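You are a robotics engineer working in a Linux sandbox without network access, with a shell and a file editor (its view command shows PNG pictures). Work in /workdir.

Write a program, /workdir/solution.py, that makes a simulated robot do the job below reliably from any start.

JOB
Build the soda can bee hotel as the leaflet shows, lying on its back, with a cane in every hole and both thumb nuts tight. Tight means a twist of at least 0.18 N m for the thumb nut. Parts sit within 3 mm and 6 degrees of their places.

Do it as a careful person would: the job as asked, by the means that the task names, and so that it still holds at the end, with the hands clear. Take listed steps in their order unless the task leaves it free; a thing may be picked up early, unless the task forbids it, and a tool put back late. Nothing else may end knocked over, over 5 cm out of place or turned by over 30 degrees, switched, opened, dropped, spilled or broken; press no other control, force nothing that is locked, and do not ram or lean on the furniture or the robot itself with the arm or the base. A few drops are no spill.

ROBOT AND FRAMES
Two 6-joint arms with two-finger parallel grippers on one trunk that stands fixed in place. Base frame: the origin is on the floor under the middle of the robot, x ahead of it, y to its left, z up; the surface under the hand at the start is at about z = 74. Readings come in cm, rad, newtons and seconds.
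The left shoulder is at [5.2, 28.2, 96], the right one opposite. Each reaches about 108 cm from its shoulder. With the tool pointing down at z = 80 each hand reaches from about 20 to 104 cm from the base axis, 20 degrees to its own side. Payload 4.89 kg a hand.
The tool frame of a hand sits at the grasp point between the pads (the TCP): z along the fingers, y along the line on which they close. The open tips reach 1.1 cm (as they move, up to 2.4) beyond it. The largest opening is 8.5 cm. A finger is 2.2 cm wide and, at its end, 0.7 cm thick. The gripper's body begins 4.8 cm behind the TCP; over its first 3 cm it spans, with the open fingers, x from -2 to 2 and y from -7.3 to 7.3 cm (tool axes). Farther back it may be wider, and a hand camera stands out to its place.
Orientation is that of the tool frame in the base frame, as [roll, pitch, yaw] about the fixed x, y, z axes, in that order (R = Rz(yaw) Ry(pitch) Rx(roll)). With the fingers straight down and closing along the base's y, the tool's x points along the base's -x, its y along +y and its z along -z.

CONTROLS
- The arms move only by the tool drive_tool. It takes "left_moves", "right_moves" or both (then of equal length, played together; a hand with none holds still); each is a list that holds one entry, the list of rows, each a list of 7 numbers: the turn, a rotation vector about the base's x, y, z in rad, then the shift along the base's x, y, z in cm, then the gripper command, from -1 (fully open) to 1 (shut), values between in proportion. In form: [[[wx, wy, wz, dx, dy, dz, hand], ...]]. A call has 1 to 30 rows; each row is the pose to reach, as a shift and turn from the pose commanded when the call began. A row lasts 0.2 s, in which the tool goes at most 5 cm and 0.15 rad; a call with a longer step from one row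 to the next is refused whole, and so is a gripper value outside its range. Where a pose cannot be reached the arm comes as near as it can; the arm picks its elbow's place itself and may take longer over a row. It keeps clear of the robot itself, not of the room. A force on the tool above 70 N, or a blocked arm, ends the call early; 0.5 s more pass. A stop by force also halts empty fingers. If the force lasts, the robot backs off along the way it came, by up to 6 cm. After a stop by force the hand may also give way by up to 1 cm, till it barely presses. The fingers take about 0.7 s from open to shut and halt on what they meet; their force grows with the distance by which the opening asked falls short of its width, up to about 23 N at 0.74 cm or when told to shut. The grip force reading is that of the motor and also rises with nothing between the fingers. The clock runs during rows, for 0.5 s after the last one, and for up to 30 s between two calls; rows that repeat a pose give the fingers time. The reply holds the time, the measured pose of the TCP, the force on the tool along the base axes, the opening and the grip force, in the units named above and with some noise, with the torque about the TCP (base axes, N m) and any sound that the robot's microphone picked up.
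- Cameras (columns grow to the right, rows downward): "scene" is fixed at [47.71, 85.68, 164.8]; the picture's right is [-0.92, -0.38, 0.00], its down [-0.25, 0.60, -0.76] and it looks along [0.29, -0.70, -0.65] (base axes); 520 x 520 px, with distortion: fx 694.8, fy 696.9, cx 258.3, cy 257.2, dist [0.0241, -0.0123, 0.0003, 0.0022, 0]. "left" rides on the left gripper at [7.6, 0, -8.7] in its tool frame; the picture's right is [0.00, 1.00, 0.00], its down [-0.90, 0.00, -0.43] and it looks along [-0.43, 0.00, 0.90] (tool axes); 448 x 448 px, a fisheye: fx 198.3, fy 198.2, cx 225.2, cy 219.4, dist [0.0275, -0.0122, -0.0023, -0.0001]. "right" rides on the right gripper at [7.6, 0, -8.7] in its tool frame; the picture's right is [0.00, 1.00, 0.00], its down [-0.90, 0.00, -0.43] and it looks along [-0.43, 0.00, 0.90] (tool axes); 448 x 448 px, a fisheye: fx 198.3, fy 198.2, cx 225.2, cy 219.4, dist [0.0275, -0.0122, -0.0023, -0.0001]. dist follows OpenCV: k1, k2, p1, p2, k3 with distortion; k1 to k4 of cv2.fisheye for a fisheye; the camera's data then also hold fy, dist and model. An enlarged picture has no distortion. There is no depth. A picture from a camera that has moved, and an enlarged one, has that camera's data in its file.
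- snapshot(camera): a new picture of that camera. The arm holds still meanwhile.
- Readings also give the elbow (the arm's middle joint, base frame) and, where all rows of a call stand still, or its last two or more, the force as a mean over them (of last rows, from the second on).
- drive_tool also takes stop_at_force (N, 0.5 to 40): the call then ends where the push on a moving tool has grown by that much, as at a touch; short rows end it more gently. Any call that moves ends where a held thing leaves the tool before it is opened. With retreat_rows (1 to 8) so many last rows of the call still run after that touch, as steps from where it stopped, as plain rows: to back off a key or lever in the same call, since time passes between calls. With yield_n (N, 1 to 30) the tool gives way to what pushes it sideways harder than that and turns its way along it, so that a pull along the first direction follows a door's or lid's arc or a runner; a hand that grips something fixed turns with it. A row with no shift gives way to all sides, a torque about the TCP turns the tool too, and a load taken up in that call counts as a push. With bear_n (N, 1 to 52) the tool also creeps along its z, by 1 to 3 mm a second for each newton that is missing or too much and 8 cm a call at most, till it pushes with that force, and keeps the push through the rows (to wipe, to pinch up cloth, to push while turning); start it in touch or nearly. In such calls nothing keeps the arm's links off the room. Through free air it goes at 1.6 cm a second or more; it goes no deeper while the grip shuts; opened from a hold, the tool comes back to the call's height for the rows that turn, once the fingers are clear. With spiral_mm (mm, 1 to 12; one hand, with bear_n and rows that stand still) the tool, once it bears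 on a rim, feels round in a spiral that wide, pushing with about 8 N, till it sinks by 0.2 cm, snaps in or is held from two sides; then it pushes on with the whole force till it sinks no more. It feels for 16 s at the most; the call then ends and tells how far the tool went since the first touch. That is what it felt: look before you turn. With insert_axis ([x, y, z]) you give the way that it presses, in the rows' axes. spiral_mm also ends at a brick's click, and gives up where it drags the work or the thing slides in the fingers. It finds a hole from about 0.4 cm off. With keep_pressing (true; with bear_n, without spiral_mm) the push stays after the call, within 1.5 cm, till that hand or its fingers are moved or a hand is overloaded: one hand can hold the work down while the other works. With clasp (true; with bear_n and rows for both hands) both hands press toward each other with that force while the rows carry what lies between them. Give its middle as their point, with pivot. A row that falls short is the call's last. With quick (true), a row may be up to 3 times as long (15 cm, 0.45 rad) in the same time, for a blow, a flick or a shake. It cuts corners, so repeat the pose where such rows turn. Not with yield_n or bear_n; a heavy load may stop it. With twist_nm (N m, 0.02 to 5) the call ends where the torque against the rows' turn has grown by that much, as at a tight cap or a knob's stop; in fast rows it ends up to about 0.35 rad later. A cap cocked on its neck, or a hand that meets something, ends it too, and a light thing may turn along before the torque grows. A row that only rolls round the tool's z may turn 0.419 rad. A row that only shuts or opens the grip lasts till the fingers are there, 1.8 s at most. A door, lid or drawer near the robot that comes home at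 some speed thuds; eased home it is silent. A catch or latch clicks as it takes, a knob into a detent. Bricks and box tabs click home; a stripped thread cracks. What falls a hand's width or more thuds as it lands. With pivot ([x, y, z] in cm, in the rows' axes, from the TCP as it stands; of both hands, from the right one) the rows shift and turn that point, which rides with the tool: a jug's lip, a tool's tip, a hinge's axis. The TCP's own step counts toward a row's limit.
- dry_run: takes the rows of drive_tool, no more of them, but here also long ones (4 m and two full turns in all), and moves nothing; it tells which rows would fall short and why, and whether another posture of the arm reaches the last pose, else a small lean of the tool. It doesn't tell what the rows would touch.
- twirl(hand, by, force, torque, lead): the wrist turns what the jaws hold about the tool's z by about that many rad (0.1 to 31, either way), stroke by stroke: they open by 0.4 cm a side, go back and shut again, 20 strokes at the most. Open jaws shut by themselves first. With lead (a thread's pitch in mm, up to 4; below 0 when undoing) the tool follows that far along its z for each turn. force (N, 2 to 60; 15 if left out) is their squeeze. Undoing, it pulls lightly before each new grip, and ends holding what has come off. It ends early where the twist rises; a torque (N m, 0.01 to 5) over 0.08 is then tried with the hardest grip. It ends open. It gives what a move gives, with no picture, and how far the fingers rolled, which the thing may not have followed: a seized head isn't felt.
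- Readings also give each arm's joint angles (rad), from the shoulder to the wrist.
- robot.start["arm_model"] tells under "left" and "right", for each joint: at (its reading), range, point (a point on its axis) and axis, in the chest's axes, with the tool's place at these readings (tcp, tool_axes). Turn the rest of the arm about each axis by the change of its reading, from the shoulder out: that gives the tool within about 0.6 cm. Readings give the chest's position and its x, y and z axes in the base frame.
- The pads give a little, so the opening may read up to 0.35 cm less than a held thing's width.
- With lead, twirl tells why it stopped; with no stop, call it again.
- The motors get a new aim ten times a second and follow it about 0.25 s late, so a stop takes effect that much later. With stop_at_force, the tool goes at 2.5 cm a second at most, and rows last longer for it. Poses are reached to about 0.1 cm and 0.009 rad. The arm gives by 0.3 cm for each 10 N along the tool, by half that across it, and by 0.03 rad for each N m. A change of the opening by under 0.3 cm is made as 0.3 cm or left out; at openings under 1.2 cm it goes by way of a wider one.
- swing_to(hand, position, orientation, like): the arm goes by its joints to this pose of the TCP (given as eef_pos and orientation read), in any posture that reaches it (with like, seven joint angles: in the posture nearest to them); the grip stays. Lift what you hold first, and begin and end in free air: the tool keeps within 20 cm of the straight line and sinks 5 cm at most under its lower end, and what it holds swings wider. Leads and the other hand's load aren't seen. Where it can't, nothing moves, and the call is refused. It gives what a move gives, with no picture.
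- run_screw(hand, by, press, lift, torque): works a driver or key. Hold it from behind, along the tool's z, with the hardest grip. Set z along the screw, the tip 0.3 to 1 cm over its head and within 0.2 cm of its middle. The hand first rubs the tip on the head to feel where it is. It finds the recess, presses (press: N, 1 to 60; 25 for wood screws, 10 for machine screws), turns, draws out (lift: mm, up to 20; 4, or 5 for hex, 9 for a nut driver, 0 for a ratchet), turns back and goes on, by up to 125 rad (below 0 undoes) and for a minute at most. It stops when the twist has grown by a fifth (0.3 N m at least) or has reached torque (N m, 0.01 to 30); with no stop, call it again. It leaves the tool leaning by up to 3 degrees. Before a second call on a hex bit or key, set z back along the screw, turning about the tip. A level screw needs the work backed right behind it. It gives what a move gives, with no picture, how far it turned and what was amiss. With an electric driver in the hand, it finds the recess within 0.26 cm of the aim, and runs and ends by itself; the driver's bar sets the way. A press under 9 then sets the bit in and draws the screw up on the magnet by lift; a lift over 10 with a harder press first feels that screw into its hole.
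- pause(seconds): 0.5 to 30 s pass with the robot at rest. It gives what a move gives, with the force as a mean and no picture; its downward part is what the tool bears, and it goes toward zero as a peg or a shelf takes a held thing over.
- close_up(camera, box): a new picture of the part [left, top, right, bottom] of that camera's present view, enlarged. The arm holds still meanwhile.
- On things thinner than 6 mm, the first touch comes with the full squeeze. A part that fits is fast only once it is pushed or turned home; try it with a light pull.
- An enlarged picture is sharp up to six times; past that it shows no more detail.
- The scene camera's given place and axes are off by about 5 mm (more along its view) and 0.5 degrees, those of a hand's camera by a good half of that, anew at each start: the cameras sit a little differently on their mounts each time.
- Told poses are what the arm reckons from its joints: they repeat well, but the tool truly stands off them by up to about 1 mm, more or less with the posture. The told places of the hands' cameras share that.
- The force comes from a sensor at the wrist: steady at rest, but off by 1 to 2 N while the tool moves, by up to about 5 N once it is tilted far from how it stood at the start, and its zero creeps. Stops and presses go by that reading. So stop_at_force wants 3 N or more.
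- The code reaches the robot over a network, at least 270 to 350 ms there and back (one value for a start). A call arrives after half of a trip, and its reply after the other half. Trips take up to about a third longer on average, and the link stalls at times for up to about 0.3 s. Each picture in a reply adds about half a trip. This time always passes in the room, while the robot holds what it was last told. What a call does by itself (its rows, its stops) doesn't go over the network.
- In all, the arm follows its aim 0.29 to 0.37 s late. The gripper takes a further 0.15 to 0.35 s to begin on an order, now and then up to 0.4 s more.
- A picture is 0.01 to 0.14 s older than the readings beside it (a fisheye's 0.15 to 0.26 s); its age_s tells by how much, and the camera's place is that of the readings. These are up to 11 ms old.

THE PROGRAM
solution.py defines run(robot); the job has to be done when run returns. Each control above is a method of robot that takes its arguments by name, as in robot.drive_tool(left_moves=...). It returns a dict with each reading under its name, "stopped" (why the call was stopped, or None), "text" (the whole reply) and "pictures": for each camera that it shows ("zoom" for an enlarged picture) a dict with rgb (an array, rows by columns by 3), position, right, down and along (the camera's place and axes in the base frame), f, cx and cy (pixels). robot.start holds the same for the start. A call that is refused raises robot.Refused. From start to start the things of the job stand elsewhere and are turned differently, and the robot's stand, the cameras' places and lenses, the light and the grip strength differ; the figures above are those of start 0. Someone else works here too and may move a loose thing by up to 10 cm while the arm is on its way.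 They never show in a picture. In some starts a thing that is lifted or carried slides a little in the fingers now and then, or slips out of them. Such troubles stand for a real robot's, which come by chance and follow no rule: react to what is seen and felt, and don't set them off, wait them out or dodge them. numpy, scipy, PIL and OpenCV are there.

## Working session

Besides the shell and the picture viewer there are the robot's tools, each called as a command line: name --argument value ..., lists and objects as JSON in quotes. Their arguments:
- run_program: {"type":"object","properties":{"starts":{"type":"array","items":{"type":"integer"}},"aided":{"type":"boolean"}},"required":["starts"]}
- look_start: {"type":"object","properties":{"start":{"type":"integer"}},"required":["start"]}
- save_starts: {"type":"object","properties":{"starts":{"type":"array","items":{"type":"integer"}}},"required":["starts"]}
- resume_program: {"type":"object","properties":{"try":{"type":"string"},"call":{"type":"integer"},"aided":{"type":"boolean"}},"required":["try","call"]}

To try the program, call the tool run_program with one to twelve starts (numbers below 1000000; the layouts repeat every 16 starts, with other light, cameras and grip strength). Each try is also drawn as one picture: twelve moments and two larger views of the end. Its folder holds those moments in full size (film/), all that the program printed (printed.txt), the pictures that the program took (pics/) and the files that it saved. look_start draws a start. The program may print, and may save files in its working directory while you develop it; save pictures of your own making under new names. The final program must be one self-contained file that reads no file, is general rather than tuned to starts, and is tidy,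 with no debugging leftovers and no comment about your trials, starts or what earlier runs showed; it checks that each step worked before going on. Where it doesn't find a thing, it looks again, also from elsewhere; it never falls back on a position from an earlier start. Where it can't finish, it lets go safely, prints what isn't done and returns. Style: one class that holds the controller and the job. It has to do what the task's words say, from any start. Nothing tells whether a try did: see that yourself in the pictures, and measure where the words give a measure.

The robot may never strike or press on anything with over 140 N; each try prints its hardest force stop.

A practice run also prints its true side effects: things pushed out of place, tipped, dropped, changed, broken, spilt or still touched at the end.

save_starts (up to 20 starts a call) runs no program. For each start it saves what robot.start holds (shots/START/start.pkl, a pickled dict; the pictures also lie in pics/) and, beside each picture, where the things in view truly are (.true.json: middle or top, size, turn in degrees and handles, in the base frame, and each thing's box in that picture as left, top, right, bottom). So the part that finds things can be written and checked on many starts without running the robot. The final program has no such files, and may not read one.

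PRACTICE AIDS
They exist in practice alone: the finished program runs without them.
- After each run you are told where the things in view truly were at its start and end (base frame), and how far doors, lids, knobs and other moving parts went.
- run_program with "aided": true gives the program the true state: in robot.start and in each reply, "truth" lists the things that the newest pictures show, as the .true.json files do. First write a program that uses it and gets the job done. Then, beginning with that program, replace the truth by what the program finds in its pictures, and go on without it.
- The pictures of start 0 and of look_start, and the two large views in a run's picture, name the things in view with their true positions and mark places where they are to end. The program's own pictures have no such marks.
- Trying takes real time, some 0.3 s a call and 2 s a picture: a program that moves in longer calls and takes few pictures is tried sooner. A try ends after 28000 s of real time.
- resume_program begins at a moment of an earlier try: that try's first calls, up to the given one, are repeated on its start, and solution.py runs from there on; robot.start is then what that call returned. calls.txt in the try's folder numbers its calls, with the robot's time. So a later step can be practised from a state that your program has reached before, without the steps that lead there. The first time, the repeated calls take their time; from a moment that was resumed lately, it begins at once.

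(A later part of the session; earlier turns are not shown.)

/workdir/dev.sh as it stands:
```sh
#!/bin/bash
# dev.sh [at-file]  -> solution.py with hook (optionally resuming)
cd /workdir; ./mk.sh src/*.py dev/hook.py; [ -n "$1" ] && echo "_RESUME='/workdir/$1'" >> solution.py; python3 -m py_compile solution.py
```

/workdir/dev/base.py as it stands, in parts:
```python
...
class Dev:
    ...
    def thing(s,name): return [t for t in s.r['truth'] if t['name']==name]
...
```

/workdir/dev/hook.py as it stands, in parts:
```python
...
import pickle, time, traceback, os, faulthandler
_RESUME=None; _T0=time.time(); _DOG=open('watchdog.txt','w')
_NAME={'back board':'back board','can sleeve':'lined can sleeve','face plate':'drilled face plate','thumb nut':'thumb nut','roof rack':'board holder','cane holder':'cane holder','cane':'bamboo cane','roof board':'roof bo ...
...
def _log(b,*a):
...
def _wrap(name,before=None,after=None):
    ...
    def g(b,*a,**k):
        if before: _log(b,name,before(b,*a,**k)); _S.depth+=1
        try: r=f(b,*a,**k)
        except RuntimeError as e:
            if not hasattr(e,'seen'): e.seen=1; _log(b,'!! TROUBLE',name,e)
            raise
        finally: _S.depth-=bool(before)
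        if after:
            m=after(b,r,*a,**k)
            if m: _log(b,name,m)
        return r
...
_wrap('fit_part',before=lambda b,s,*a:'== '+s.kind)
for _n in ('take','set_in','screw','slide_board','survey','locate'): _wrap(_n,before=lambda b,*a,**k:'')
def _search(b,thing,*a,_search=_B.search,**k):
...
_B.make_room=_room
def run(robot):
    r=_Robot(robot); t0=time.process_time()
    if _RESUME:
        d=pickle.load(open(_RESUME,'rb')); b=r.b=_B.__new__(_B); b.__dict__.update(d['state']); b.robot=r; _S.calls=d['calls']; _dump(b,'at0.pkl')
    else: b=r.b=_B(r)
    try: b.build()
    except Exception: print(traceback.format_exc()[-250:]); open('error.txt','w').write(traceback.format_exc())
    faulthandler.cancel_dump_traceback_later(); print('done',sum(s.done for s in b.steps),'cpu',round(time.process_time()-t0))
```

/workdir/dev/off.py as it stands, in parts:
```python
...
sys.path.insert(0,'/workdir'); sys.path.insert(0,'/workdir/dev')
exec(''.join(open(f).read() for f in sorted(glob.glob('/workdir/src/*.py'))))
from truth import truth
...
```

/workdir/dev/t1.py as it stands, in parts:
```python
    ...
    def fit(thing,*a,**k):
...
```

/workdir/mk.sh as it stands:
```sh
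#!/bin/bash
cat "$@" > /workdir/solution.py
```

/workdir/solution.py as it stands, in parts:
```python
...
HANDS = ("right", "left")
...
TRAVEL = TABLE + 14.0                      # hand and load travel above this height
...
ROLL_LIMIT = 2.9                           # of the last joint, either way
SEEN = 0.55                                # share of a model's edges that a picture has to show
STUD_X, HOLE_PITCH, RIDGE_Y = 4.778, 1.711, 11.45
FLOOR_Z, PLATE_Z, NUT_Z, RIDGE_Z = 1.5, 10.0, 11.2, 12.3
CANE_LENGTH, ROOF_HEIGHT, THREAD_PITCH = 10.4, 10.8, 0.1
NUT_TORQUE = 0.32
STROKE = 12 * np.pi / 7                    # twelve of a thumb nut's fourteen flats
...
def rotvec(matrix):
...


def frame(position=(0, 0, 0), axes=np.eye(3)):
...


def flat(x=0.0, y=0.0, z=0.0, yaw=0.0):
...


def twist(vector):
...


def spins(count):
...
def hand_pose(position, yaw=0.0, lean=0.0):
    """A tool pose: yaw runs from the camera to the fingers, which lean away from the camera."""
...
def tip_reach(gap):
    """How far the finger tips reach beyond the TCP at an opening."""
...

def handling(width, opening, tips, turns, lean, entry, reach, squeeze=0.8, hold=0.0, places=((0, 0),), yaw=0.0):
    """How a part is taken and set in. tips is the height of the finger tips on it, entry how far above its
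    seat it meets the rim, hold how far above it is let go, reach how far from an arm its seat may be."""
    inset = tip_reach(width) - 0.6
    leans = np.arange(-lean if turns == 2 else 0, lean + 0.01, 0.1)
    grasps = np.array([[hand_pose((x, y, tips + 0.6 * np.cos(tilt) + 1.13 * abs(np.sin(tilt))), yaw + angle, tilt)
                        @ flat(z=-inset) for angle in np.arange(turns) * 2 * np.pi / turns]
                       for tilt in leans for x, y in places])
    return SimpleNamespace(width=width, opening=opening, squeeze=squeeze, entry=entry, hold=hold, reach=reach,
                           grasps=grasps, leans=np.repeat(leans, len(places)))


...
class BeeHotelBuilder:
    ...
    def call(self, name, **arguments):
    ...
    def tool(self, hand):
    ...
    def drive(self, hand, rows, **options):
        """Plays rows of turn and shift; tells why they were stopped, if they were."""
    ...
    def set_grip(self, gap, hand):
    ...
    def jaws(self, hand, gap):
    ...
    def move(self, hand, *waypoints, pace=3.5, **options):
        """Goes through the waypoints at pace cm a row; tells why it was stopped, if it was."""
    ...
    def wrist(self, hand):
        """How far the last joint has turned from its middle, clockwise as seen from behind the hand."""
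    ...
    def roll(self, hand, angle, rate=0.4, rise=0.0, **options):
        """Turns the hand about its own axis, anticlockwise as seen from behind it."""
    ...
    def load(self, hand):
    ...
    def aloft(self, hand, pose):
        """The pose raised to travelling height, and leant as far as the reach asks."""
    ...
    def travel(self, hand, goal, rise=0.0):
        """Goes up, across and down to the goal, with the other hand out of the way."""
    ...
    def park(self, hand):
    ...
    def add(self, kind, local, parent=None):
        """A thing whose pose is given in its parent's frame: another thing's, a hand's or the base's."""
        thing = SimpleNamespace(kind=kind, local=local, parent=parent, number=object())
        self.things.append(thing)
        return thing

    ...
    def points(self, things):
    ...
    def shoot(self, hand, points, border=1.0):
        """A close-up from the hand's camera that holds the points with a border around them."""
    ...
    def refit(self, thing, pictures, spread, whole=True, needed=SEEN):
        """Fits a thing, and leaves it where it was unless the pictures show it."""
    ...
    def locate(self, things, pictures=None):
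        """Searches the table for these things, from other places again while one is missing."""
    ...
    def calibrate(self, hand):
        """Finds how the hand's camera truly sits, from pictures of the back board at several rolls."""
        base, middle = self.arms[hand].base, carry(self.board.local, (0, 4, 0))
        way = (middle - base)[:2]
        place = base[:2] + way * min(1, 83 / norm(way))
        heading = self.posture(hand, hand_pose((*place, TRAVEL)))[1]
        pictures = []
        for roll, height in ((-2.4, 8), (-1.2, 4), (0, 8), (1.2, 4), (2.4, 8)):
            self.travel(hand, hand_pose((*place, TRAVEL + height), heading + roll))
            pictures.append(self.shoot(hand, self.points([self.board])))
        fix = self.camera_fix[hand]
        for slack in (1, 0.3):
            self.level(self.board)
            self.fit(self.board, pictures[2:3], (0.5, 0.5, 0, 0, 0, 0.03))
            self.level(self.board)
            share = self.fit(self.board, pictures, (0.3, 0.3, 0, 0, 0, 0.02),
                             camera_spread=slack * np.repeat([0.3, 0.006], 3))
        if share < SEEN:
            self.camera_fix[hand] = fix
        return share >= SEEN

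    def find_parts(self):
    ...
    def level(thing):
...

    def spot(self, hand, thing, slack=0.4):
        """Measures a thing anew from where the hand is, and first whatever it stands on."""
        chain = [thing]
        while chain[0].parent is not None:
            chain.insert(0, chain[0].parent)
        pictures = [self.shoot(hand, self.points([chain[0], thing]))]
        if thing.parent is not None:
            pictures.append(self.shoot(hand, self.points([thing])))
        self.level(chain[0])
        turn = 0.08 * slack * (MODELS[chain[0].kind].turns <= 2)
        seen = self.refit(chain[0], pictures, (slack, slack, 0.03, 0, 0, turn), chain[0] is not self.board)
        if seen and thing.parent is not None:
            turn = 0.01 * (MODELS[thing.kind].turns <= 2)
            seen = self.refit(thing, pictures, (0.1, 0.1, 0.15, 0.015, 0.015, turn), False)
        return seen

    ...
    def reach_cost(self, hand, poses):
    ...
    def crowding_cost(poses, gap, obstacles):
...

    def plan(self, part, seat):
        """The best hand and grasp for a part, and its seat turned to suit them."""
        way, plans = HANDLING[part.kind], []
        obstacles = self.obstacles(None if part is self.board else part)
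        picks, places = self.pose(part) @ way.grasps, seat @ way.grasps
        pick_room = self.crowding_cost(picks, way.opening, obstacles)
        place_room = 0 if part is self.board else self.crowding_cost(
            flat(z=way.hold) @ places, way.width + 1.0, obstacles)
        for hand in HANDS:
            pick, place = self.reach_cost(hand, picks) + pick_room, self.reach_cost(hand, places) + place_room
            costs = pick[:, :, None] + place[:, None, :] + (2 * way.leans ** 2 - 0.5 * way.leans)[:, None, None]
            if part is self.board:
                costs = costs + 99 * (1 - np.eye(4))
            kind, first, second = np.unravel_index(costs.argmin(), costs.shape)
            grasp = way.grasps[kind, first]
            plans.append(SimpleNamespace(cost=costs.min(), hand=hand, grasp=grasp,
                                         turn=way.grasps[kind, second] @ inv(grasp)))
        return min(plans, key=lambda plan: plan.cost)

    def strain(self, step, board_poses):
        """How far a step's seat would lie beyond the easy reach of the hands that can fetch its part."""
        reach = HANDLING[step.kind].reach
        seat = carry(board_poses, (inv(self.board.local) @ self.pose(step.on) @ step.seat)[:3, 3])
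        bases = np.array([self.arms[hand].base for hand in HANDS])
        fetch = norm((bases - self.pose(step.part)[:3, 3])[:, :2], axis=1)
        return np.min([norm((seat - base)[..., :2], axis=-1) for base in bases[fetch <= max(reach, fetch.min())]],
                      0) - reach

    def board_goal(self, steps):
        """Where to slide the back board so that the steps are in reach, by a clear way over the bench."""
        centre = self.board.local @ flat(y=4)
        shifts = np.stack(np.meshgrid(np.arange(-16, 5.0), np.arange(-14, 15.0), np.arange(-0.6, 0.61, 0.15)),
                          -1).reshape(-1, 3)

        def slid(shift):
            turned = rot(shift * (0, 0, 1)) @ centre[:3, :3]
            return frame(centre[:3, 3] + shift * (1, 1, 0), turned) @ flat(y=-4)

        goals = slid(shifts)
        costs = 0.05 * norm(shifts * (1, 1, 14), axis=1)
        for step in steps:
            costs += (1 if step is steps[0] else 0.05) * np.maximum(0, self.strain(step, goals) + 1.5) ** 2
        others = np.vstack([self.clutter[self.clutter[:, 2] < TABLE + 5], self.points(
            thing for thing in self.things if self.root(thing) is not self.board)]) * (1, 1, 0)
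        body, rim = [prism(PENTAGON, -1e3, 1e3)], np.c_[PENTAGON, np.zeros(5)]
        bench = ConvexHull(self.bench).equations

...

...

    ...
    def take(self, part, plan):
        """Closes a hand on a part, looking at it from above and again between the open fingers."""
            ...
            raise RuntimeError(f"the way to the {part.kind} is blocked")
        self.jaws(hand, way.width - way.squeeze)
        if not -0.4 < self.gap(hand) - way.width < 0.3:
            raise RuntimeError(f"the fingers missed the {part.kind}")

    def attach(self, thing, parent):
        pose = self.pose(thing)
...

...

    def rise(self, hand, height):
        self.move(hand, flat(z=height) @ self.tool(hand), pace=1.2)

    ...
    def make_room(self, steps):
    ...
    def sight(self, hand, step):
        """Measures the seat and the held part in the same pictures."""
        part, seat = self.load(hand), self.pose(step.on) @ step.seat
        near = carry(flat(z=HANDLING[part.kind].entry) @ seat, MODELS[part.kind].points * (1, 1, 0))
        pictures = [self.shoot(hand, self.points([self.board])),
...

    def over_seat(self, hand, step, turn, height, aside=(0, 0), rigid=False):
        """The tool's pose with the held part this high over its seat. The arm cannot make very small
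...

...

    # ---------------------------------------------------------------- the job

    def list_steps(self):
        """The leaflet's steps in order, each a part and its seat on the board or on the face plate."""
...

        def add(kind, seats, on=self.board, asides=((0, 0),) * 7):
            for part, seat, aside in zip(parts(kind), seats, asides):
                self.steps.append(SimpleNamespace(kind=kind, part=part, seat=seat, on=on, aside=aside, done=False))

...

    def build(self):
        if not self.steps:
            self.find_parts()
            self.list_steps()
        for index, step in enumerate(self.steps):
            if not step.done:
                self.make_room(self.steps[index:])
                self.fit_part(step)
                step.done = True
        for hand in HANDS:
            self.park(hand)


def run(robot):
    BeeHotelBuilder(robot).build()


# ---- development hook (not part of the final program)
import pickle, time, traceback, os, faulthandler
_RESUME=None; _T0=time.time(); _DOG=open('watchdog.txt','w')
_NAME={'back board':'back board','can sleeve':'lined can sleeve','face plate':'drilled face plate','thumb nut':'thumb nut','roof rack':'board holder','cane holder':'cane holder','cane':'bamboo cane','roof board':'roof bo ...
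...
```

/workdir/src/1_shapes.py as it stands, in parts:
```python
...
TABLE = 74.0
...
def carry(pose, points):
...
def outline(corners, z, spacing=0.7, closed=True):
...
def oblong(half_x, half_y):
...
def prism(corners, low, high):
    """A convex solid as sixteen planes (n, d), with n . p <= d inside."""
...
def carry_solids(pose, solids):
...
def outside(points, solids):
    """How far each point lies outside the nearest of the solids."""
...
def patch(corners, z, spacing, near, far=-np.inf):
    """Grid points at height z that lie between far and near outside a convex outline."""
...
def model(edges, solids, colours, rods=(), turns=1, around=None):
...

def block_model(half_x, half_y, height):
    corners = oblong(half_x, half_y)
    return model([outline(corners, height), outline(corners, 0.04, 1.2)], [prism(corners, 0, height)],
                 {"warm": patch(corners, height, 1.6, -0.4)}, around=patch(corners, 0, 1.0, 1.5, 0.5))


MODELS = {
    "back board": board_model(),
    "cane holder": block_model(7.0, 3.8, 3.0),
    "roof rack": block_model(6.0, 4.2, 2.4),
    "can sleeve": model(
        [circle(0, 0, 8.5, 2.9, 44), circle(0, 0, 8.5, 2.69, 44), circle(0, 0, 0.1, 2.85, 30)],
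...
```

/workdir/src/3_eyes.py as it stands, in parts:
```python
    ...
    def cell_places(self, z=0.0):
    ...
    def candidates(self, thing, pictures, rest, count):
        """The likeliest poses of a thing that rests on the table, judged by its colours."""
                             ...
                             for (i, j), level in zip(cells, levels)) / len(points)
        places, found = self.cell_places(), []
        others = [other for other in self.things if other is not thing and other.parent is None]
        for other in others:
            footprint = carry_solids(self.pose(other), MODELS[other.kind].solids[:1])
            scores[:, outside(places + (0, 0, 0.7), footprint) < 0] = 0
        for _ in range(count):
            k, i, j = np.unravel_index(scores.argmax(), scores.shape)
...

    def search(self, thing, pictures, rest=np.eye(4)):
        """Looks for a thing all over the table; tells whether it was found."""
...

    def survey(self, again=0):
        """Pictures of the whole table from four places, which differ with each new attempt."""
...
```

```bash
cd /workdir && cat > dev/sub.py <<'E'
def sub(path, old, new, count=1):
    s=open(path).read(); assert old in s, (path, old[:70]); open(path,'w').write(s.replace(old,new,count))
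def block(path, start, end, new):
    s=open(path).read(); a=s.index(start); b=s.index(end,a+1) if end else len(s); open(path,'w').write(s[:a]+new+s[b:])
S,A,E,J=['/workdir/src/'+n for n in ('1_shapes.py','2_arm.py','3_eyes.py','4_job.py')]
E
python3 - <<'X'
exec(open('/workdir/dev/sub.py').read())
sub(S,'''def block_model(half_x, half_y, height):
    corners = oblong(half_x, half_y)
    return model([outline(corners, height), outline(corners, 0.04, 1.2)], [prism(corners, 0, height)],
                 {"warm": patch(corners, height, 1.6, -0.4)}, around=patch(corners, 0, 1.0, 1.5, 0.5))''',
'''def block_model(half_x, half_y, height, colour, turns):
    corners = oblong(half_x, half_y)
    return model([outline(corners, height), outline(corners, 0.04, 1.2)], [prism(corners, 0, height)],
                 {colour: patch(corners, height, 0.8, -0.2, -1.2)}, (), turns, patch(corners, 0, 1.0, 1.5, 0.5))''')
sub(S,'block_model(7.0, 3.8, 3.0)','block_model(7.0, 3.8, 3.0, "warm", 1)')
sub(S,'block_model(6.0, 4.2, 2.4)','block_model(6.0, 4.2, 2.4, "colour", 2)')
block(E,"        places, found = self.cell_places(), []","        for _ in range(count):",'''        places, found = self.cell_places(), []
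        scores[:, self.taken(places, thing)] = 0
''')
block(E,"    def search(self","    def survey(self",'''    def taken(self, places, thing):
        """Which places on the table lie under something other than this thing."""
        feet = [carry_solids(other.local, MODELS[other.kind].solids[0]) for other in self.things
                if other is not thing and other.parent is None]
        return outside(places * (1, 1, 0) + (0, 0, TABLE + 0.7), feet + [prism(oblong(1, 1), 0, 1)]) < 0

    def search(self, thing, pictures, rest=np.eye(4)):
        """Looks for a thing all over the table; tells whether it was found."""
        best, before, shape = (0.0, thing.local), thing.local, MODELS[thing.kind]
        for likeness, thing.local in self.candidates(thing, pictures, rest, 4):
            if likeness > 0.45:
                for slack in (0.7, 0.3):
                    share = self.fit(thing, pictures, (slack, slack, 0.03, 0, 0, 0.08 * slack * (shape.turns <= 2)))
                if share > 0.4 and share * likeness > best[0] and not self.taken(carry(thing.local, shape.middle), thing):
                    best = share * likeness, thing.local
        thing.local = best[1]
        return best[1] is not before

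''')
X
timeout 400 python3 dev/t1.py runs/017_start1 runs/017_start3 runs/017_start9 runs/017_start10
```

```text
1 back  0.05/-0 roof  0.17/0 cane 0.14/0 face  0.14/-1 can s 0.06/0 thumb 0.12/0 9s
    back b [0.81, 0.81, 0.8, 0.79] 0.27 0.29 0.29 0.32 0.9 0.91 0.23 0.25 roof r [0.82, 0.76, 0.74, 0.73] 0.75 0.76 0.35 0.34 0.32 0.32 0.22 0.22 cane h [0.84, 0.78, 0.76, 0.75] 0.9 0.91 0.75 0.76 0.4 0.4 0.4 0.39 face p [0.91, 0.69, 0.69, 0.69] 0.7 0.66 0.27 0.32 0.29 0.34 0.34 0.34 can sl [0.61, 0.52, 0.5, 0.49] 0.73 0.73 0.26 0.27 0.33 0.3 0.22 0.28 thumb  [0.98, 0.98, 0.53, 0.46] 0.8 0.81 0.81 0.82 0.2 0.19 0.0 0.0 thumb  [0.98, 0.59, 0.59, 0.53] 0.8 0.81 0.81 0.83 0.81 0.82 0.2 0.19
3 back  0.04/0 roof  0.17/1 cane 0.11/0 face  0.13/1 can s 0.08/0 thumb 0.15/0 9s
    back b [0.88, 0.83, 0.82, 0.81] 0.95 0.95 0.95 0.95 0.33 0.32 0.95 0.95 roof r [0.85, 0.77, 0.77, 0.74] 0.89 0.89 0.3 0.31 0.33 0.37 0.25 0.26 cane h [0.89, 0.85, 0.78, 0.77] 0.92 0.92 0.79 0.8 0.69 0.69 0.78 0.77 face p [0.98, 0.73, 0.71, 0.7] 0.99 0.99 0.31 0.37 0.38 0.4 0.33 0.34 can sl [0.65, 0.5, 0.48, 0.47] 0.87 0.89 0.2 0.21 0.36 0.37 0.12 0.13 thumb  [0.98, 0.98, 0.6, 0.54] 0.89 0.91 0.93 0.93 0.0 0.0 0.37 0.47 thumb  [0.98, 0.6, 0.59, 0.58] 0.89 0.91 0.0 0.0 0.93 0.92 0.93 0.92
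9 back  0.18/0 roof  0.25/0 cane 0.11/0 face  0.22/-0 can s 0.12/0 thumb 0.20/0 9s
    back b [0.93, 0.86, 0.82, 0.81] 0.92 0.92 0.33 0.34 0.42 0.49 0.33 0.34 roof r [0.8, 0.71, 0.66, 0.63] 0.94 0.94 0.65 0.94 0.94 0.95 0.36 0.35 cane h [0.9, 0.83, 0.77, 0.74] 0.78 0.79 0.68 0.67 0.67 0.68 0.78 0.79 face p [0.95, 0.77, 0.74, 0.72] 0.96 0.94 0.94 0.95 0.94 0.94 0.33 0.34 can sl [0.57, 0.5, 0.44, 0.43] 0.84 0.85 0.4 0.4 thumb  [0.98, 0.97, 0.55, 0.51] 0.88 0.88 0.89 0.89 0.43 0.5 0.33 0.33 thumb  [0.98, 0.6, 0.57, 0.55] 0.88 0.88 0.88 0.89 0.88 0.9 0.43 0.5
10 back  0.17/-0 roof  0.18/-0 cane 0.24/0 face  0.11/-1 can s 0.13/0 thumb 0.14/0 9s
    back b [0.9, 0.82, 0.81, 0.81] 0.93 0.93 0.93 0.93 0.24 0.24 0.93 0.93 roof r [0.82, 0.76, 0.74, 0.73] 0.95 0.95 0.38 0.37 0.34 0.35 0.32 0.33 cane h [0.87, 0.77, 0.74, 0.74] 0.91 0.91 0.74 0.74 0.73 0.73 0.33 0.35 face p [0.95, 0.76, 0.72, 0.72] 0.98 0.98 0.41 0.99 0.42 0.98 0.93 0.98 can sl [0.68, 0.5, 0.49, 0.46] 0.81 0.8 0.32 0.33 0.31 0.32 0.33 0.32 thumb  [0.98, 0.94, 0.57, 0.54] 0.83 0.85 0.9 0.9 0.61 0.61 0.45 0.46 thumb  [0.98, 0.6, 0.57, 0.54] 0.83 0.84 0.9 0.9 0.61 0.61 0.45 0.46
```

```bash
cd /workdir && python3 - <<'X'
exec(open('/workdir/dev/sub.py').read())
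sub(E,"self.candidates(thing, pictures, rest, 4):\n            if likeness > 0.45:","self.candidates(thing, pictures, rest, 6):\n            if likeness > 0.4:")
sub(E,"if share > 0.4 and","if share > 0.45 and")
sub(E,"thing = SimpleNamespace(kind=kind, local=local, parent=parent, number=object())","thing = SimpleNamespace(kind=kind, local=local, parent=parent, number=len(self.things))")
sub(J,'''        for slack in (1, 0.3):
            self.level(self.board)
            self.fit(self.board, pictures[2:3], (0.5, 0.5, 0, 0, 0, 0.03))
            self.level(self.board)
            share''','''        self.level(self.board)
        self.fit(self.board, pictures[2:3], (0.8, 0.8, 0, 0, 0, 0.04))
        for slack in (1, 0.3):
            share''')
sub(J,"def spot(self, hand, thing, slack=0.4):","def spot(self, hand, thing, slack=0.4, spread=(0.1, 0.1, 0.03)):")
sub(J,"(0.1, 0.1, 0.15, 0.015, 0.015, turn)","(*spread, 0.015, 0.015, turn)")
# plan with a part already held
block(J,"    def plan(self, part, seat):","    def board_goal(",'''    def plan(self, part, seat):
        """The best hand and grasp for a part, and its seat turned to suit them."""
        way, plans = HANDLING[part.kind], []
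        obstacles = self.obstacles(None if part is self.board else part)
        picks, places = self.pose(part) @ way.grasps, seat @ way.grasps
        pick_room = self.crowding_cost(picks, way.opening, obstacles)
        place_room = 0 if part is self.board else self.crowding_cost(
            flat(z=way.hold) @ places, way.width + 1.0, obstacles)
        for hand in (hand for hand in HANDS if not self.load(hand)):
            pick, place = self.reach_cost(hand, picks) + pick_room, self.reach_cost(hand, places) + place_room
            costs = pick[:, :, None] + place[:, None, :] + (2 * way.leans ** 2 - 0.5 * way.leans)[:, None, None]
            if part is self.board:
                costs = costs + 99 * (1 - np.eye(4))
            kind, first, second = np.unravel_index(costs.argmin(), costs.shape)
            grasp = way.grasps[kind, first]
            plans.append(SimpleNamespace(cost=costs.min(), hand=hand, grasp=grasp,
                                         turn=way.grasps[kind, second] @ inv(grasp)))
        return min(plans, key=lambda plan: plan.cost)

    def best_turn(self, hand, step):
        """How to turn the held part about its own axis, so that the hand has reach and room at the seat."""
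        way, turns = HANDLING[step.kind], spins(HANDLING[step.kind].grasps.shape[1])
        places = flat(z=way.hold) @ self.pose(step.on) @ step.seat @ turns @ inv(step.part.local)
        return turns[np.argmin(self.reach_cost(hand, places)
                               + self.crowding_cost(places, way.width + 1.0, self.obstacles(step.part)))]

    def strain(self, step, board_poses):
        """How far a step's seat would lie beyond the easy reach of the hands that can bring its part."""
        reach = HANDLING[step.kind].reach
        seat = carry(board_poses, (inv(self.board.local) @ self.pose(step.on) @ step.seat)[:3, 3])
        bases = np.array([self.arms[hand].base for hand in HANDS if step.part.parent in (hand, step.part.parent not in HANDS and step.part.parent)])
        fetch = norm((bases - self.pose(step.part)[:3, 3])[:, :2], axis=1)
        return np.min([norm((seat - base)[..., :2], axis=-1) for base in bases[fetch <= max(reach, fetch.min())]],
                      0) - reach

''')
sub(J,"bases = np.array([self.arms[hand].base for hand in HANDS if step.part.parent in (hand, step.part.parent not in HANDS and step.part.parent)])",
      "hands = [step.part.parent] if step.part.parent in HANDS else HANDS\n        bases = np.array([self.arms[hand].base for hand in hands])")
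sub(J,'''            kind, first, second = np.unravel_index(costs.argmin(), costs.shape)
            grasp = way.grasps[kind, first]
            plans.append(SimpleNamespace(cost=costs.min(), hand=hand, grasp=grasp,
                                         turn=way.grasps[kind, second] @ inv(grasp)))''','''            best = np.unravel_index(costs.argmin(), costs.shape)
            plans.append(SimpleNamespace(cost=costs.min(), hand=hand, grasp=way.grasps[best[:2]]))''')
sub(J,'"""The best hand and grasp for a part, and its seat turned to suit them."""','"""The best free hand and grasp to bring a part to a seat."""')
sub(J,"        self.jaws(hand, way.width - way.squeeze)\n        if not -0.4 < self.gap(hand) - way.width < 0.3:","        self.jaws(hand, way.closed)\n        if not self.holds(hand, part):")
block(J,"    def attach(self","    def rise(self",'''    def holds(self, hand, part):
        return abs(self.gap(hand) - HANDLING[part.kind].width) < 0.4 and self.reading[hand + "_finger_force"] > 4

    def attach(self, thing, parent):
        pose = self.pose(thing)
        thing.parent, thing.local = parent, np.eye(4)
        thing.local = inv(self.pose(thing)) @ pose

    def pick_up(self, step):
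        part = step.part
        plan = self.plan(part, self.pose(step.on) @ step.seat)
        self.take(part, plan)
        step.source, step.taken_at = (part.parent, part.local), self.tool(plan.hand)
        off = inv(step.taken_at) @ self.pose(part) @ plan.grasp
        part.gripped = twist(np.r_[off[:3, 3], rotvec(off[:3, :3])] * (1, 0, 1, 0, 1, 0)) @ inv(plan.grasp)
        part.parent, part.local = plan.hand, part.gripped
        self.rise(plan.hand, 3.2)
        self.check_load(plan.hand)

    def check_load(self, hand, pictures=None):
        """Measures how the part sits in the fingers, and notes it if it has slid."""
        part, fits = self.load(hand), []
        pictures = pictures or [self.shoot(hand, self.points([part]))]
        spin = 0.006 * (MODELS[part.kind].turns <= 2)
        for across, along, swing in ((0.05, 0.04, 0.025), (0.3, 0.5, 0.12)):
            part.local = part.gripped
            fits.append((self.fit(part, pictures, (across, 0.04, along, 0.008, swing, spin), False), part.local))
        slid = fits[1][0] > max(SEEN, fits[0][0] + 0.08)
        share, part.local = fits[slid]
        if share < SEEN or not self.holds(hand, part):
            raise RuntimeError(f"the {part.kind} has slipped")
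        if slid:
            part.gripped = part.local

''')
sub(J,"near = carry(flat(z=HANDLING[part.kind].entry) @ seat","near = carry(flat(z=HANDLING[part.kind].entry) @ seat")
block(J,"    def over_seat(self","    # ---------------------------------------------------------------- the job",'''    def over_seat(self, hand, step, height, aside=(0, 0), rigid=False):
        """The tool's pose with the held part this high over its seat. The arm cannot make very small
        turns, so these are left out, and with rigid all of them: then the part is centred at the rim."""
        now, anchor = self.pose(step.part), (0, 0, max(0, HANDLING[step.kind].entry - height))
        place = flat(z=height) @ self.pose(step.on) @ flat(*aside) @ step.seat @ step.turn
        off = rotvec(place[:3, :3] @ now[:3, :3].T)
        if rigid or (norm(off[:2]) < 0.012 and abs(off[2]) < (0.006 if MODELS[step.kind].turns <= 2 else 0.05)):
            return frame(carry(place, anchor) - carry(now, anchor)) @ self.tool(hand)
        return place @ inv(step.part.local)

    def set_in(self, hand, step):
        """Lines the held part up over its seat and lowers it under a force guard."""
        way, step.turn = HANDLING[step.kind], self.best_turn(hand, step)
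        self.travel(hand, self.aloft(hand, self.over_seat(hand, step, way.hover, step.aside)))
        self.sight(hand, step)
        high = RIDGE_Z + 0.8 - (self.pose(step.on) @ step.seat)[2, 3] + TABLE
        if high > way.hover + 2:
            self.move(hand, self.over_seat(hand, step, high, step.aside))
            self.sight(hand, step)
        if self.move(hand, self.over_seat(hand, step, way.hover + 0.2, step.aside), pace=0.5, stop_at_force=5):
            raise RuntimeError(f"the way to the {step.kind}'s seat is blocked")
        for attempt in range(6):
            nudge = 0.05 * bool(attempt) * np.array([np.cos(2.4 * attempt), np.sin(2.4 * attempt)])
            self.sight(hand, step)
            for tries in range(4):
                goal = self.over_seat(hand, step, way.hover, nudge, tries > 1)
                if np.allclose(goal[:2], self.tool(hand)[:2], 0, [1e-4, 1e-4, 1e-4, way.play]):
                    break
                self.move(hand, flat(z=0.4) @ goal, goal, pace=1.0)
                if tries == 0:
                    self.sight(hand, step)
            entered, lowest = way.entry - 0.7, way.hold or -0.2
            if not self.move(hand, self.over_seat(hand, step, entered, nudge, True), pace=0.12, stop_at_force=4):
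                self.move(hand, self.over_seat(hand, step, lowest, nudge, True), pace=0.3, stop_at_force=5)
            self.check_load(hand)
            if (self.tool(hand) - self.over_seat(hand, step, way.hold, rigid=True))[2, 3] < way.short:
                return
            self.move(hand, self.over_seat(hand, step, way.hover + 0.2, rigid=True), pace=0.5)
        raise RuntimeError(f"the {step.kind} does not go in")

    def spin(self, hand, angle):
        """Turns a loose nut by an angle, then opens, winds back by a full stroke and grips it again."""
        way, axis = HANDLING["thumb nut"], self.tool(hand)[:3, 2]
        ahead = np.linspace(0, angle, 1 + int(np.ceil(angle / 0.415)))
        back = np.linspace(angle, angle - STROKE, 14)
        sink = THREAD_PITCH * angle / (2 * np.pi)
        turns = [(turn, way.closed) for turn in ahead] + [(turn, way.width + 1.1) for turn in back]
        turns.append((back[-1], way.closed))
        self.call("drive_tool", **{hand + "_moves": [[[*map(float, axis * turn), 0, 0, -sink, 1 - gap / 4.25]
                                                      for turn, gap in turns]]})

    def tighten(self, hand, push, seated):
        """One stroke on a nut, bearing down so that the board stays put. Gives the highest torque felt
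        and whether the pads slid down to the plate, where they would feign a torque."""
        idle, top = self.reading[hand + "_moment"][2], self.tool(hand)[2, 3]
        press, torques = dict(bear_n=push, keep_pressing=True), [0.0]
        for _ in range(14):
            if seated:
                self.roll(hand, -0.15 if torques[-1] < 0.1 else -0.07, **press)
            else:
                seated = self.roll(hand, self.wrist(hand) - 2.2, 0.2, twist_nm=0.08, **press)
            if top - self.tool(hand)[2, 3] > 0.8:
                return max(torques), True
            torques.append(self.reading[hand + "_moment"][2] - idle)
            seated = seated or torques[-1] > 0.06
            stalled = len(torques) > 4 and max(torques[-3:]) < max(torques[:-3]) + 0.02
            if not seated or stalled or torques[-1] >= NUT_TORQUE or self.wrist(hand) > ROLL_LIMIT:
                break
        return max(torques), False

    def screw(self, hand, step):
        """Spins a nut most of the way down its stud, then takes it anew for each stroke until it is tight."""
        nut, way, stud = step.part, HANDLING[step.kind], step.seat[:2, 3]
        push, highest = self.reading[hand + "_finger_force"] / 3, 0.0
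        for angle in [float(np.clip(STROKE / 2 - self.wrist(hand), 0.1, STROKE))] + [STROKE] * 5:
            self.spin(hand, angle)
        self.jaws(hand, way.width + 1.2)
        nut.local = flat(z=0.1) @ step.seat
        for stroke in range(12):
            self.roll(hand, self.wrist(hand) + 2.8, rise=0.8)
            nut.local = flat(*stud, nut.local[2, 3])
            if not self.spot(hand, nut, 0.3, (0.03, 0.03, 0.25)):
                raise RuntimeError("the thumb nut is not on its stud")
            height = max(NUT_Z + 0.1, nut.local[2, 3] - 0.1) + 0.2 + way.grasps[0, 0, 2, 3]
            self.move(hand, frame(carry(self.board.local, (*stud, height)) - self.tool(hand)[:3, 3]) @ self.tool(hand))
            self.jaws(hand, way.closed)
            torque, slid = self.tighten(hand, push, highest > 0.12)
            self.set_grip(way.width + 1.2, hand)
            self.drive(hand, [(0, 0, 0, 0, 0, 0.5)] * 4)
            highest, push = max(highest, torque), push * (0.7 if slid else 1.2 if torque > 0.12 else 1)
            if highest >= (NUT_TORQUE if stroke < 3 else 0.8 * NUT_TORQUE):
                return
        raise RuntimeError("the thumb nut does not tighten")

    def misfit(self, step):
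        """How far a part is from its seat, as a share of what can be told apart from being in it."""
        off = inv(self.pose(step.on) @ step.seat) @ self.pose(step.part)
        shift = carry(off, MODELS[step.kind].middle) - MODELS[step.kind].middle
        return max(norm(shift[:2]) / 0.45, abs(shift[2]) / 0.35, np.arccos(min(1, off[2, 2])) / 0.1)

    def fit_part(self, step):
        part = step.part
        if part.parent not in HANDS:
            self.pick_up(step)
        hand = part.parent
        self.set_in(hand, step)
        self.attach(part, step.on)
        if step.kind == "thumb nut":
            self.screw(hand, step)
        else:
            self.jaws(hand, HANDLING[step.kind].width + 1.0)
        self.rise(hand, 4)
        part.local = step.seat.copy()
        if not self.spot(hand, part, 0.15, (0.06, 0.06, 0.15)) or self.misfit(step) > 1:
            raise RuntimeError(f"the {step.kind} is not in its seat")

    def recover(self, step):
        """After a mishap: frees the hands and finds out where things are now."""
        part = step.part
        if part.parent in HANDS and not self.holds(part.parent, part):
            part.parent, part.local = step.source
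        for hand in HANDS:
            if self.tool(hand)[2, 3] < TRAVEL + 4:
                if not self.load(hand):
                    self.jaws(hand, min(8.5, self.gap(hand) + 1.0))
                self.rise(hand, 4)
        pictures = self.survey()
        loose = [self.board] if part.parent in HANDS else [thing for thing in self.things if thing.parent is None]
        moved = [thing for thing in loose if not self.refit(
            thing, pictures, (0.3, 0.3, 0.03, 0, 0, 0.02 * (MODELS[thing.kind].turns <= 2)))]
        self.locate(moved, pictures)

''')
sub(J,"aside=aside, done=False))","aside=aside, done=False,\n                                                  source=(part.parent, part.local)))")
block(J,"    def build(self","def run(",'''    def build(self):
        if not self.steps:
            self.find_parts()
            self.list_steps()
        for index, step in enumerate(self.steps):
            for attempt in range(4):
                try:
                    if not step.done:
                        self.make_room(self.steps[index:])
                        self.fit_part(step)
                        step.done = True
                except RuntimeError:
                    if attempt == 3:
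                        raise
                    self.recover(step)
        for hand in HANDS:
            self.park(hand)


''')
block(S,"def handling(",None,'''def handling(width, opening, tips, turns, lean, reach=0, entry=0.0, hover=0.0, hold=0.0, squeeze=1.2, play=0.025,
             short=0.2, places=((0, 0),), yaw=0.0):
    """How a part is taken and set in. tips is the height of the finger tips on it and reach how far from an arm
    its seat may be. Above that seat it is lined up to within play at hover, meets the rim at entry and is let go
    at hold, or by short above that."""
    inset = tip_reach(width) - 0.6
    leans = np.arange(-lean if turns == 2 else 0, lean + 0.01, 0.1)
    grasps = np.array([[hand_pose((x, y, tips + 0.6 * np.cos(tilt) + 1.13 * abs(np.sin(tilt))), yaw + angle, tilt)
                        @ flat(z=-inset) for angle in np.arange(turns) * 2 * np.pi / turns]
                       for tilt in leans for x, y in places])
    return SimpleNamespace(width=width, opening=opening, closed=max(0.0, width - squeeze), inset=inset, reach=reach,
                           entry=entry, hover=max(hover, entry + 0.3), hold=hold, play=play, short=short,
                           grasps=grasps, leans=np.repeat(leans, len(places)))


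HANDLING = {
    "back board": handling(2.06, 5.0, 8.2, 4, 0.6, places=[(0, RIDGE_Y)], yaw=np.pi / 4),
    "can sleeve": handling(5.8, 8.0, 6.1, 24, 0.5, reach=94, entry=0.85, squeeze=0.2),
    "face plate": handling(6.0, 8.0, 0.2, 2, 0.4, reach=91, entry=2.35),
    "thumb nut": handling(2.7, 4.6, 0.45, 24, 0.0, reach=87, entry=1.15, short=0.8),
    "cane": handling(1.3, 2.6, 8.7, 24, 0.5, reach=90, entry=9.3, hover=10.7, hold=1.95, play=0.05),
    "roof board": handling(0.8, 2.6, 8.4, 2, 0.5, reach=87, entry=1.3),
}
''')
H='/workdir/dev/hook.py'
sub(H,"for _n in ('take','set_in',","_wrap('tighten',after=lambda b,r,h,p,s:f'push {p:.1f} torque {r[0]:.2f} slid {r[1]}')\nfor _n in ('recover','take','set_in',")
sub(H,"def run(robot):",'''_SKIP={}
def _list(b,_list=_B.list_steps):
    _list(b); skip=_SKIP.get(tuple(b.robot.start['left_eef_pos']),_SKIP.get(None,()))
    b.steps=[s for s in b.steps if s.kind not in skip]
_B.list_steps=_list
def run(robot):''')
X
cat > dev/skip.py <<'E'
import pickle,sys
d={}
for a in sys.argv[1:]:
    n,k=a.split(':'); key=tuple(pickle.load(open(f'/workdir/shots/{n}/start.pkl','rb'))['left_eef_pos']) if n!='all' else None
    d[key]=[{'n':'thumb nut','c':'cane','r':'roof board','p':'face plate','s':'can sleeve'}[c] for c in k]
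print('_SKIP=',d)
E
./dev.sh && python3 dev/skip.py 9:cr 10:nr 1:nc 3:nc >> solution.py && tail -1 solution.py && python3 -m pyflakes solution.py 2>/dev/null | head; grep -n "squeeze\|plan.turn" src/*.py
```

```text
_SKIP= {(52.28, 20.14, 109.74): ['cane', 'roof board'], (67.83, 21.25, 104.27): ['thumb nut', 'roof board'], (71.17, 31.79, 100.71): ['thumb nut', 'cane'], (68.36, 38.44, 103.29): ['thumb nut', 'cane']}
src/1_shapes.py:251:def handling(width, opening, tips, turns, lean, reach=0, entry=0.0, hover=0.0, hold=0.0, squeeze=1.2, play=0.025,
src/1_shapes.py:261:    return SimpleNamespace(width=width, opening=opening, closed=max(0.0, width - squeeze), inset=inset, reach=reach,
src/1_shapes.py:268:    "can sleeve": handling(5.8, 8.0, 6.1, 24, 0.5, reach=94, entry=0.85, squeeze=0.2),
```

```bash
cd /workdir && python3 - <<'X'
exec(open('/workdir/dev/sub.py').read())
H='/workdir/dev/hook.py'
sub(H,"_log(b,'!! TROUBLE',name,e)\n","_log(b,'!! TROUBLE',name,e); print('TROUBLE',_S.calls,e)\n            if any(w in str(e) for w in _FATAL): raise ValueError(str(e))\n")
sub(H,"_RESUME=None;","_RESUME=None; _FATAL=['not go in','not tighten','not in its seat'];")
X
./dev.sh && python3 dev/skip.py 9:cr 10:nr 1:nc 3:nc >> solution.py
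```

```text
(no output)
```

run_program --starts '[9,10,1,3]' --aided true

```text
start 9: the program ran to its end; ended at 487 s after 228 calls; force stops 0; side effects: none; picture: runs/018_start9/film.png
truly, at the start (base frame, cm): back board middle [73.3, -2.0, 80.2], turned 26.0 degrees; lined can sleeve middle [63.0, -16.6, 78.2], turned -26.0 degrees; drilled face plate middle [88.4, -27.8, 74.6], turned 120.0 degrees; roof board middle [92.6, -18.7, 79.9], turned -32.0 degrees; roof board middle [95.3, -14.5, 79.9], turned -32.0 degrees; bamboo cane middle [58.0, 19.4, 79.7], turned -43.0 degrees; bamboo cane middle [60.6, 17.0, 79.7], turned -43.0 degrees; bamboo cane middle [63.2, 14.6, 79.7], turned -43.0 degrees; bamboo cane middle [65.7, 12.2, 79.7], turned -43.0 degrees; bamboo cane middle [62.0, 21.1, 79.7], turned -43.0 degrees; bamboo cane middle [64.6, 18.7, 79.7], turned -43.0 degrees; bamboo cane middle [67.2, 16.4, 79.7], turned -43.0 degrees; thumb nut middle [75.5, -21.3, 74.7], turned -124.0 degrees; thumb nut middle [80.8, -32.9, 74.7], turned 141.0 degrees; cane holder middle [63.2, 17.3, 75.5], turned -43.0 degrees
truly, at the end (base frame, cm): back board middle [73.3, -1.7, 80.2], turned 26.0 degrees; lined can sleeve middle [75.0, -5.3, 79.7], turned -30.0 degrees; drilled face plate middle [75.0, -5.3, 84.6], turned -154.0 degrees; roof board middle [92.6, -18.7, 79.9], turned -32.0 degrees; roof board middle [95.3, -14.5, 79.9], turned -32.0 degrees; bamboo cane middle [58.0, 19.4, 79.7], turned -43.0 degrees; bamboo cane middle [60.6, 17.0, 79.7], turned -43.0 degrees; bamboo cane middle [63.2, 14.6, 79.7], turned -43.0 degrees; bamboo cane middle [65.7, 12.2, 79.7], turned -43.0 degrees; bamboo cane middle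 [62.0, 21.1, 79.7], turned -43.0 degrees; bamboo cane middle [64.6, 18.7, 79.7], turned -43.0 degrees; bamboo cane middle [67.2, 16.4, 79.7], turned -43.0 degrees; thumb nut middle [70.7, -7.4, 85.9], turned -123.0 degrees; thumb nut middle [79.4, -3.2, 85.9], turned 125.0 degrees; cane holder middle [63.2, 17.3, 75.5], turned -43.0 degrees
done 4 cpu 22

start 10: the program ran to its end; ended at 254 s after 138 calls; force stops 0; side effects: none; picture: runs/018_start10/film.png
truly, at the start (base frame, cm): back board middle [76.3, -3.5, 80.2], turned -177.0 degrees; lined can sleeve middle [65.6, 17.9, 78.2], turned -111.0 degrees; drilled face plate middle [69.7, -22.7, 74.6], turned -162.0 degrees; roof board middle [86.3, -25.7, 79.9], turned -80.0 degrees; roof board middle [91.2, -24.8, 79.9], turned -80.0 degrees; bamboo cane middle [73.2, 21.2, 79.7], turned -65.0 degrees; bamboo cane middle [74.7, 18.0, 79.7], turned -65.0 degrees; bamboo cane middle [76.2, 14.8, 79.7], turned -65.0 degrees; bamboo cane middle [77.6, 11.7, 79.7], turned -65.0 degrees; bamboo cane middle [77.6, 21.3, 79.7], turned -65.0 degrees; bamboo cane middle [79.1, 18.1, 79.7], turned -65.0 degrees; bamboo cane middle [80.5, 14.9, 79.7], turned -65.0 degrees; thumb nut middle [62.8, -9.1, 74.7], turned 116.0 degrees; thumb nut middle [69.5, -33.8, 74.7], turned -11.0 degrees; cane holder middle [77.2, 17.3, 75.5], turned -65.0 degrees; address label middle [69.5, -46.5, 81.5], turned -90.0 degrees
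truly, at the end (base frame, cm): back board middle [76.3, -3.5, 80.2], turned -177.0 degrees; lined can sleeve middle [76.1, 0.5, 79.7], turned -125.0 degrees; drilled face plate middle [76.2, 0.5, 84.6], turned -177.0 degrees; roof board middle [86.3, -25.7, 79.9], turned -80.0 degrees; roof board middle [91.2, -24.8, 79.9], turned -80.0 degrees; bamboo cane middle [76.2, 0.6, 81.1], turned -61.0 degrees; bamboo cane middle [74.5, 0.4, 81.1], turned -38.0 degrees; bamboo cane middle [76.2, 14.8, 79.7], turned -65.0 degrees; bamboo cane middle [77.6, 11.7, 79.7], turned -65.0 degrees; bamboo cane middle [77.6, 21.3, 79.7], turned -65.0 degrees; bamboo cane middle [79.1, 18.1, 79.7], turned -65.0 degrees; bamboo cane middle [80.5, 14.9, 79.7], turned -65.0 degrees; thumb nut middle [62.8, -9.1, 74.7], turned 116.0 degrees; thumb nut middle [69.5, -33.8, 74.7], turned -11.0 degrees; cane holder middle [77.2, 17.3, 75.5], turned -65.0 degrees; address label middle [69.5, -46.5, 81.5], turned -90.0 degrees
TROUBLE 138 the cane is not in its seat
.fit_part(step)
    ~~~~~~~~~~~~~^^^^^^
  File "solution.py", line 1204, in g
    if any(w in str(e) for w in _FATAL): raise ValueError(str(e))
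                                         ^^^^^^^^^^^^^^^^^^^^^^^^
ValueError: the cane is not in its seat

done 3 cpu 20

start 1: the program ran to its end; ended at 379 s after 221 calls; force stops 0; side effects: none; picture: runs/018_start1/film.png
truly, at the start (base frame, cm): back board middle [89.7, -2.8, 80.2], turned -94.0 degrees; lined can sleeve middle [71.5, -0.7, 78.2], turned -75.0 degrees; drilled face plate middle [73.4, -14.2, 74.6], turned 79.0 degrees; roof board middle [87.7, -26.4, 79.9], turned -77.0 degrees; roof board middle [92.5, -25.2, 79.9], turned -77.0 degrees; bamboo cane middle [77.8, 21.2, 79.7], turned -72.0 degrees; bamboo cane middle [78.9, 17.9, 79.7], turned -72.0 degrees; bamboo cane middle [80.0, 14.5, 79.7], turned -72.0 degrees; bamboo cane middle [81.1, 11.2, 79.7], turned -72.0 degrees; bamboo cane middle [82.2, 20.8, 79.7], turned -72.0 degrees; bamboo cane middle [83.3, 17.5, 79.7], turned -72.0 degrees; bamboo cane middle [84.4, 14.1, 79.7], turned -72.0 degrees; thumb nut middle [68.8, -26.7, 74.7], turned 85.0 degrees; thumb nut middle [77.1, -27.3, 74.7], turned -156.0 degrees; cane holder middle [81.4, 16.8, 75.5], turned -72.0 degrees; address label middle [74.5, -46.5, 81.5], turned -90.0 degrees
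truly, at the end (base frame, cm): back board middle [79.7, -7.7, 80.2], turned -86.0 degrees; lined can sleeve middle [75.6, -8.0, 79.7], turned -27.0 degrees; drilled face plate middle [75.7, -8.1, 84.6], turned 94.0 degrees; roof board middle [83.0, -11.9, 80.9], turned 49.0 degrees; roof board middle [82.5, -3.2, 80.9], turned -41.0 degrees; bamboo cane middle [77.8, 21.2, 79.7], turned -72.0 degrees; bamboo cane middle [78.9, 17.9, 79.7], turned -72.0 degrees; bamboo cane middle [80.0, 14.5, 79.7], turned -72.0 degrees; bamboo cane middle [81.1, 11.2, 79.7], turned -72.0 degrees; bamboo cane middle [82.2, 20.8, 79.7], turned -72.0 degrees; bamboo cane middle [83.3, 17.5, 79.7], turned -72.0 degrees; bamboo cane middle [84.4, 14.1, 79.7], turned -72.0 degrees; thumb nut middle [68.8, -26.7, 74.7], turned 85.0 degrees; thumb nut middle [77.1, -27.3, 74.7], turned -156.0 degrees; address label middle [74.5, -46.5, 81.5], turned -90.0 degrees; label feeder middle [77.1, -46.5, 77.7], turned -90.0 degrees
done 4 cpu 27

start 3: the program ran to its end; ended at 227 s after 111 calls; force stops 0; side effects: hotel can is still touched; picture: runs/018_start3/film.png
truly, at the start (base frame, cm): back board middle [83.1, 1.7, 80.2], turned -79.0 degrees; lined can sleeve middle [68.3, 26.2, 78.2], turned 101.0 degrees; drilled face plate middle [77.5, -18.2, 74.6], turned -86.0 degrees; roof board middle [87.4, -22.3, 79.9], turned -105.0 degrees; roof board middle [92.3, -23.5, 79.9], turned -105.0 degrees; bamboo cane middle [78.9, 27.4, 79.7], turned -109.0 degrees; bamboo cane middle [77.7, 24.1, 79.7], turned -109.0 degrees; bamboo cane middle [76.6, 20.7, 79.7], turned -109.0 degrees; bamboo cane middle [75.5, 17.4, 79.7], turned -109.0 degrees;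 bamboo cane middle [82.1, 24.4, 79.7], turned -109.0 degrees; bamboo cane middle [80.9, 21.1, 79.7], turned -109.0 degrees; bamboo cane middle [79.8, 17.8, 79.7], turned -109.0 degrees; thumb nut middle [70.4, -13.5, 74.7], turned -23.0 degrees; thumb nut middle [79.9, -30.9, 74.7], turned -28.0 degrees; address label middle [74.5, -41.5, 81.5], turned -90.0 degrees; label feeder middle [77.1, -41.5, 77.7], turned -90.0 degrees
truly, at the end (base frame, cm): back board middle [83.1, 1.7, 80.2], turned -79.0 degrees; lined can sleeve middle [68.3, 26.5, 78.3], turned 101.0 degrees; drilled face plate middle [77.5, -18.2, 74.6], turned -86.0 degrees; roof board middle [87.4, -22.3, 79.9], turned -105.0 degrees; roof board middle [92.3, -23.5, 79.9], turned -105.0 degrees; bamboo cane middle [78.9, 27.4, 79.7], turned -109.0 degrees; bamboo cane middle [77.7, 24.1, 79.7], turned -109.0 degrees; bamboo cane middle [76.6, 20.7, 79.7], turned -109.0 degrees; bamboo cane middle [75.5, 17.4, 79.7], turned -109.0 degrees; bamboo cane middle [82.1, 24.4, 79.7], turned -109.0 degrees; bamboo cane middle [80.9, 21.1, 79.7], turned -109.0 degrees; bamboo cane middle [79.8, 17.8, 79.7], turned -109.0 degrees; thumb nut middle [70.4, -13.5, 74.7], turned -23.0 degrees; thumb nut middle [79.9, -30.9, 74.7], turned -28.0 degrees; cane holder middle [79.1, 21.8, 75.5], turned -109.0 degrees; address label middle [74.5, -41.5, 81.5], turned -90.0 degrees
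TROUBLE 45 the fingers missed the can sleeve
TROUBLE 67 the fingers missed the can sleeve
TROUBLE 89 the fingers missed the can sleeve
TROUBLE 111 the fingers missed the can sleeve
~~~^^^^^^^^^^^^
  File "solution.py", line 1201, in g
    try: r=f(b,*a,**k)
           ~^^^^^^^^^^
  File "solution.py", line 939, in take
    raise RuntimeError(f"the fingers missed the {part.kind}")
RuntimeError: the fingers missed the can sleeve

done 0 cpu 16
```

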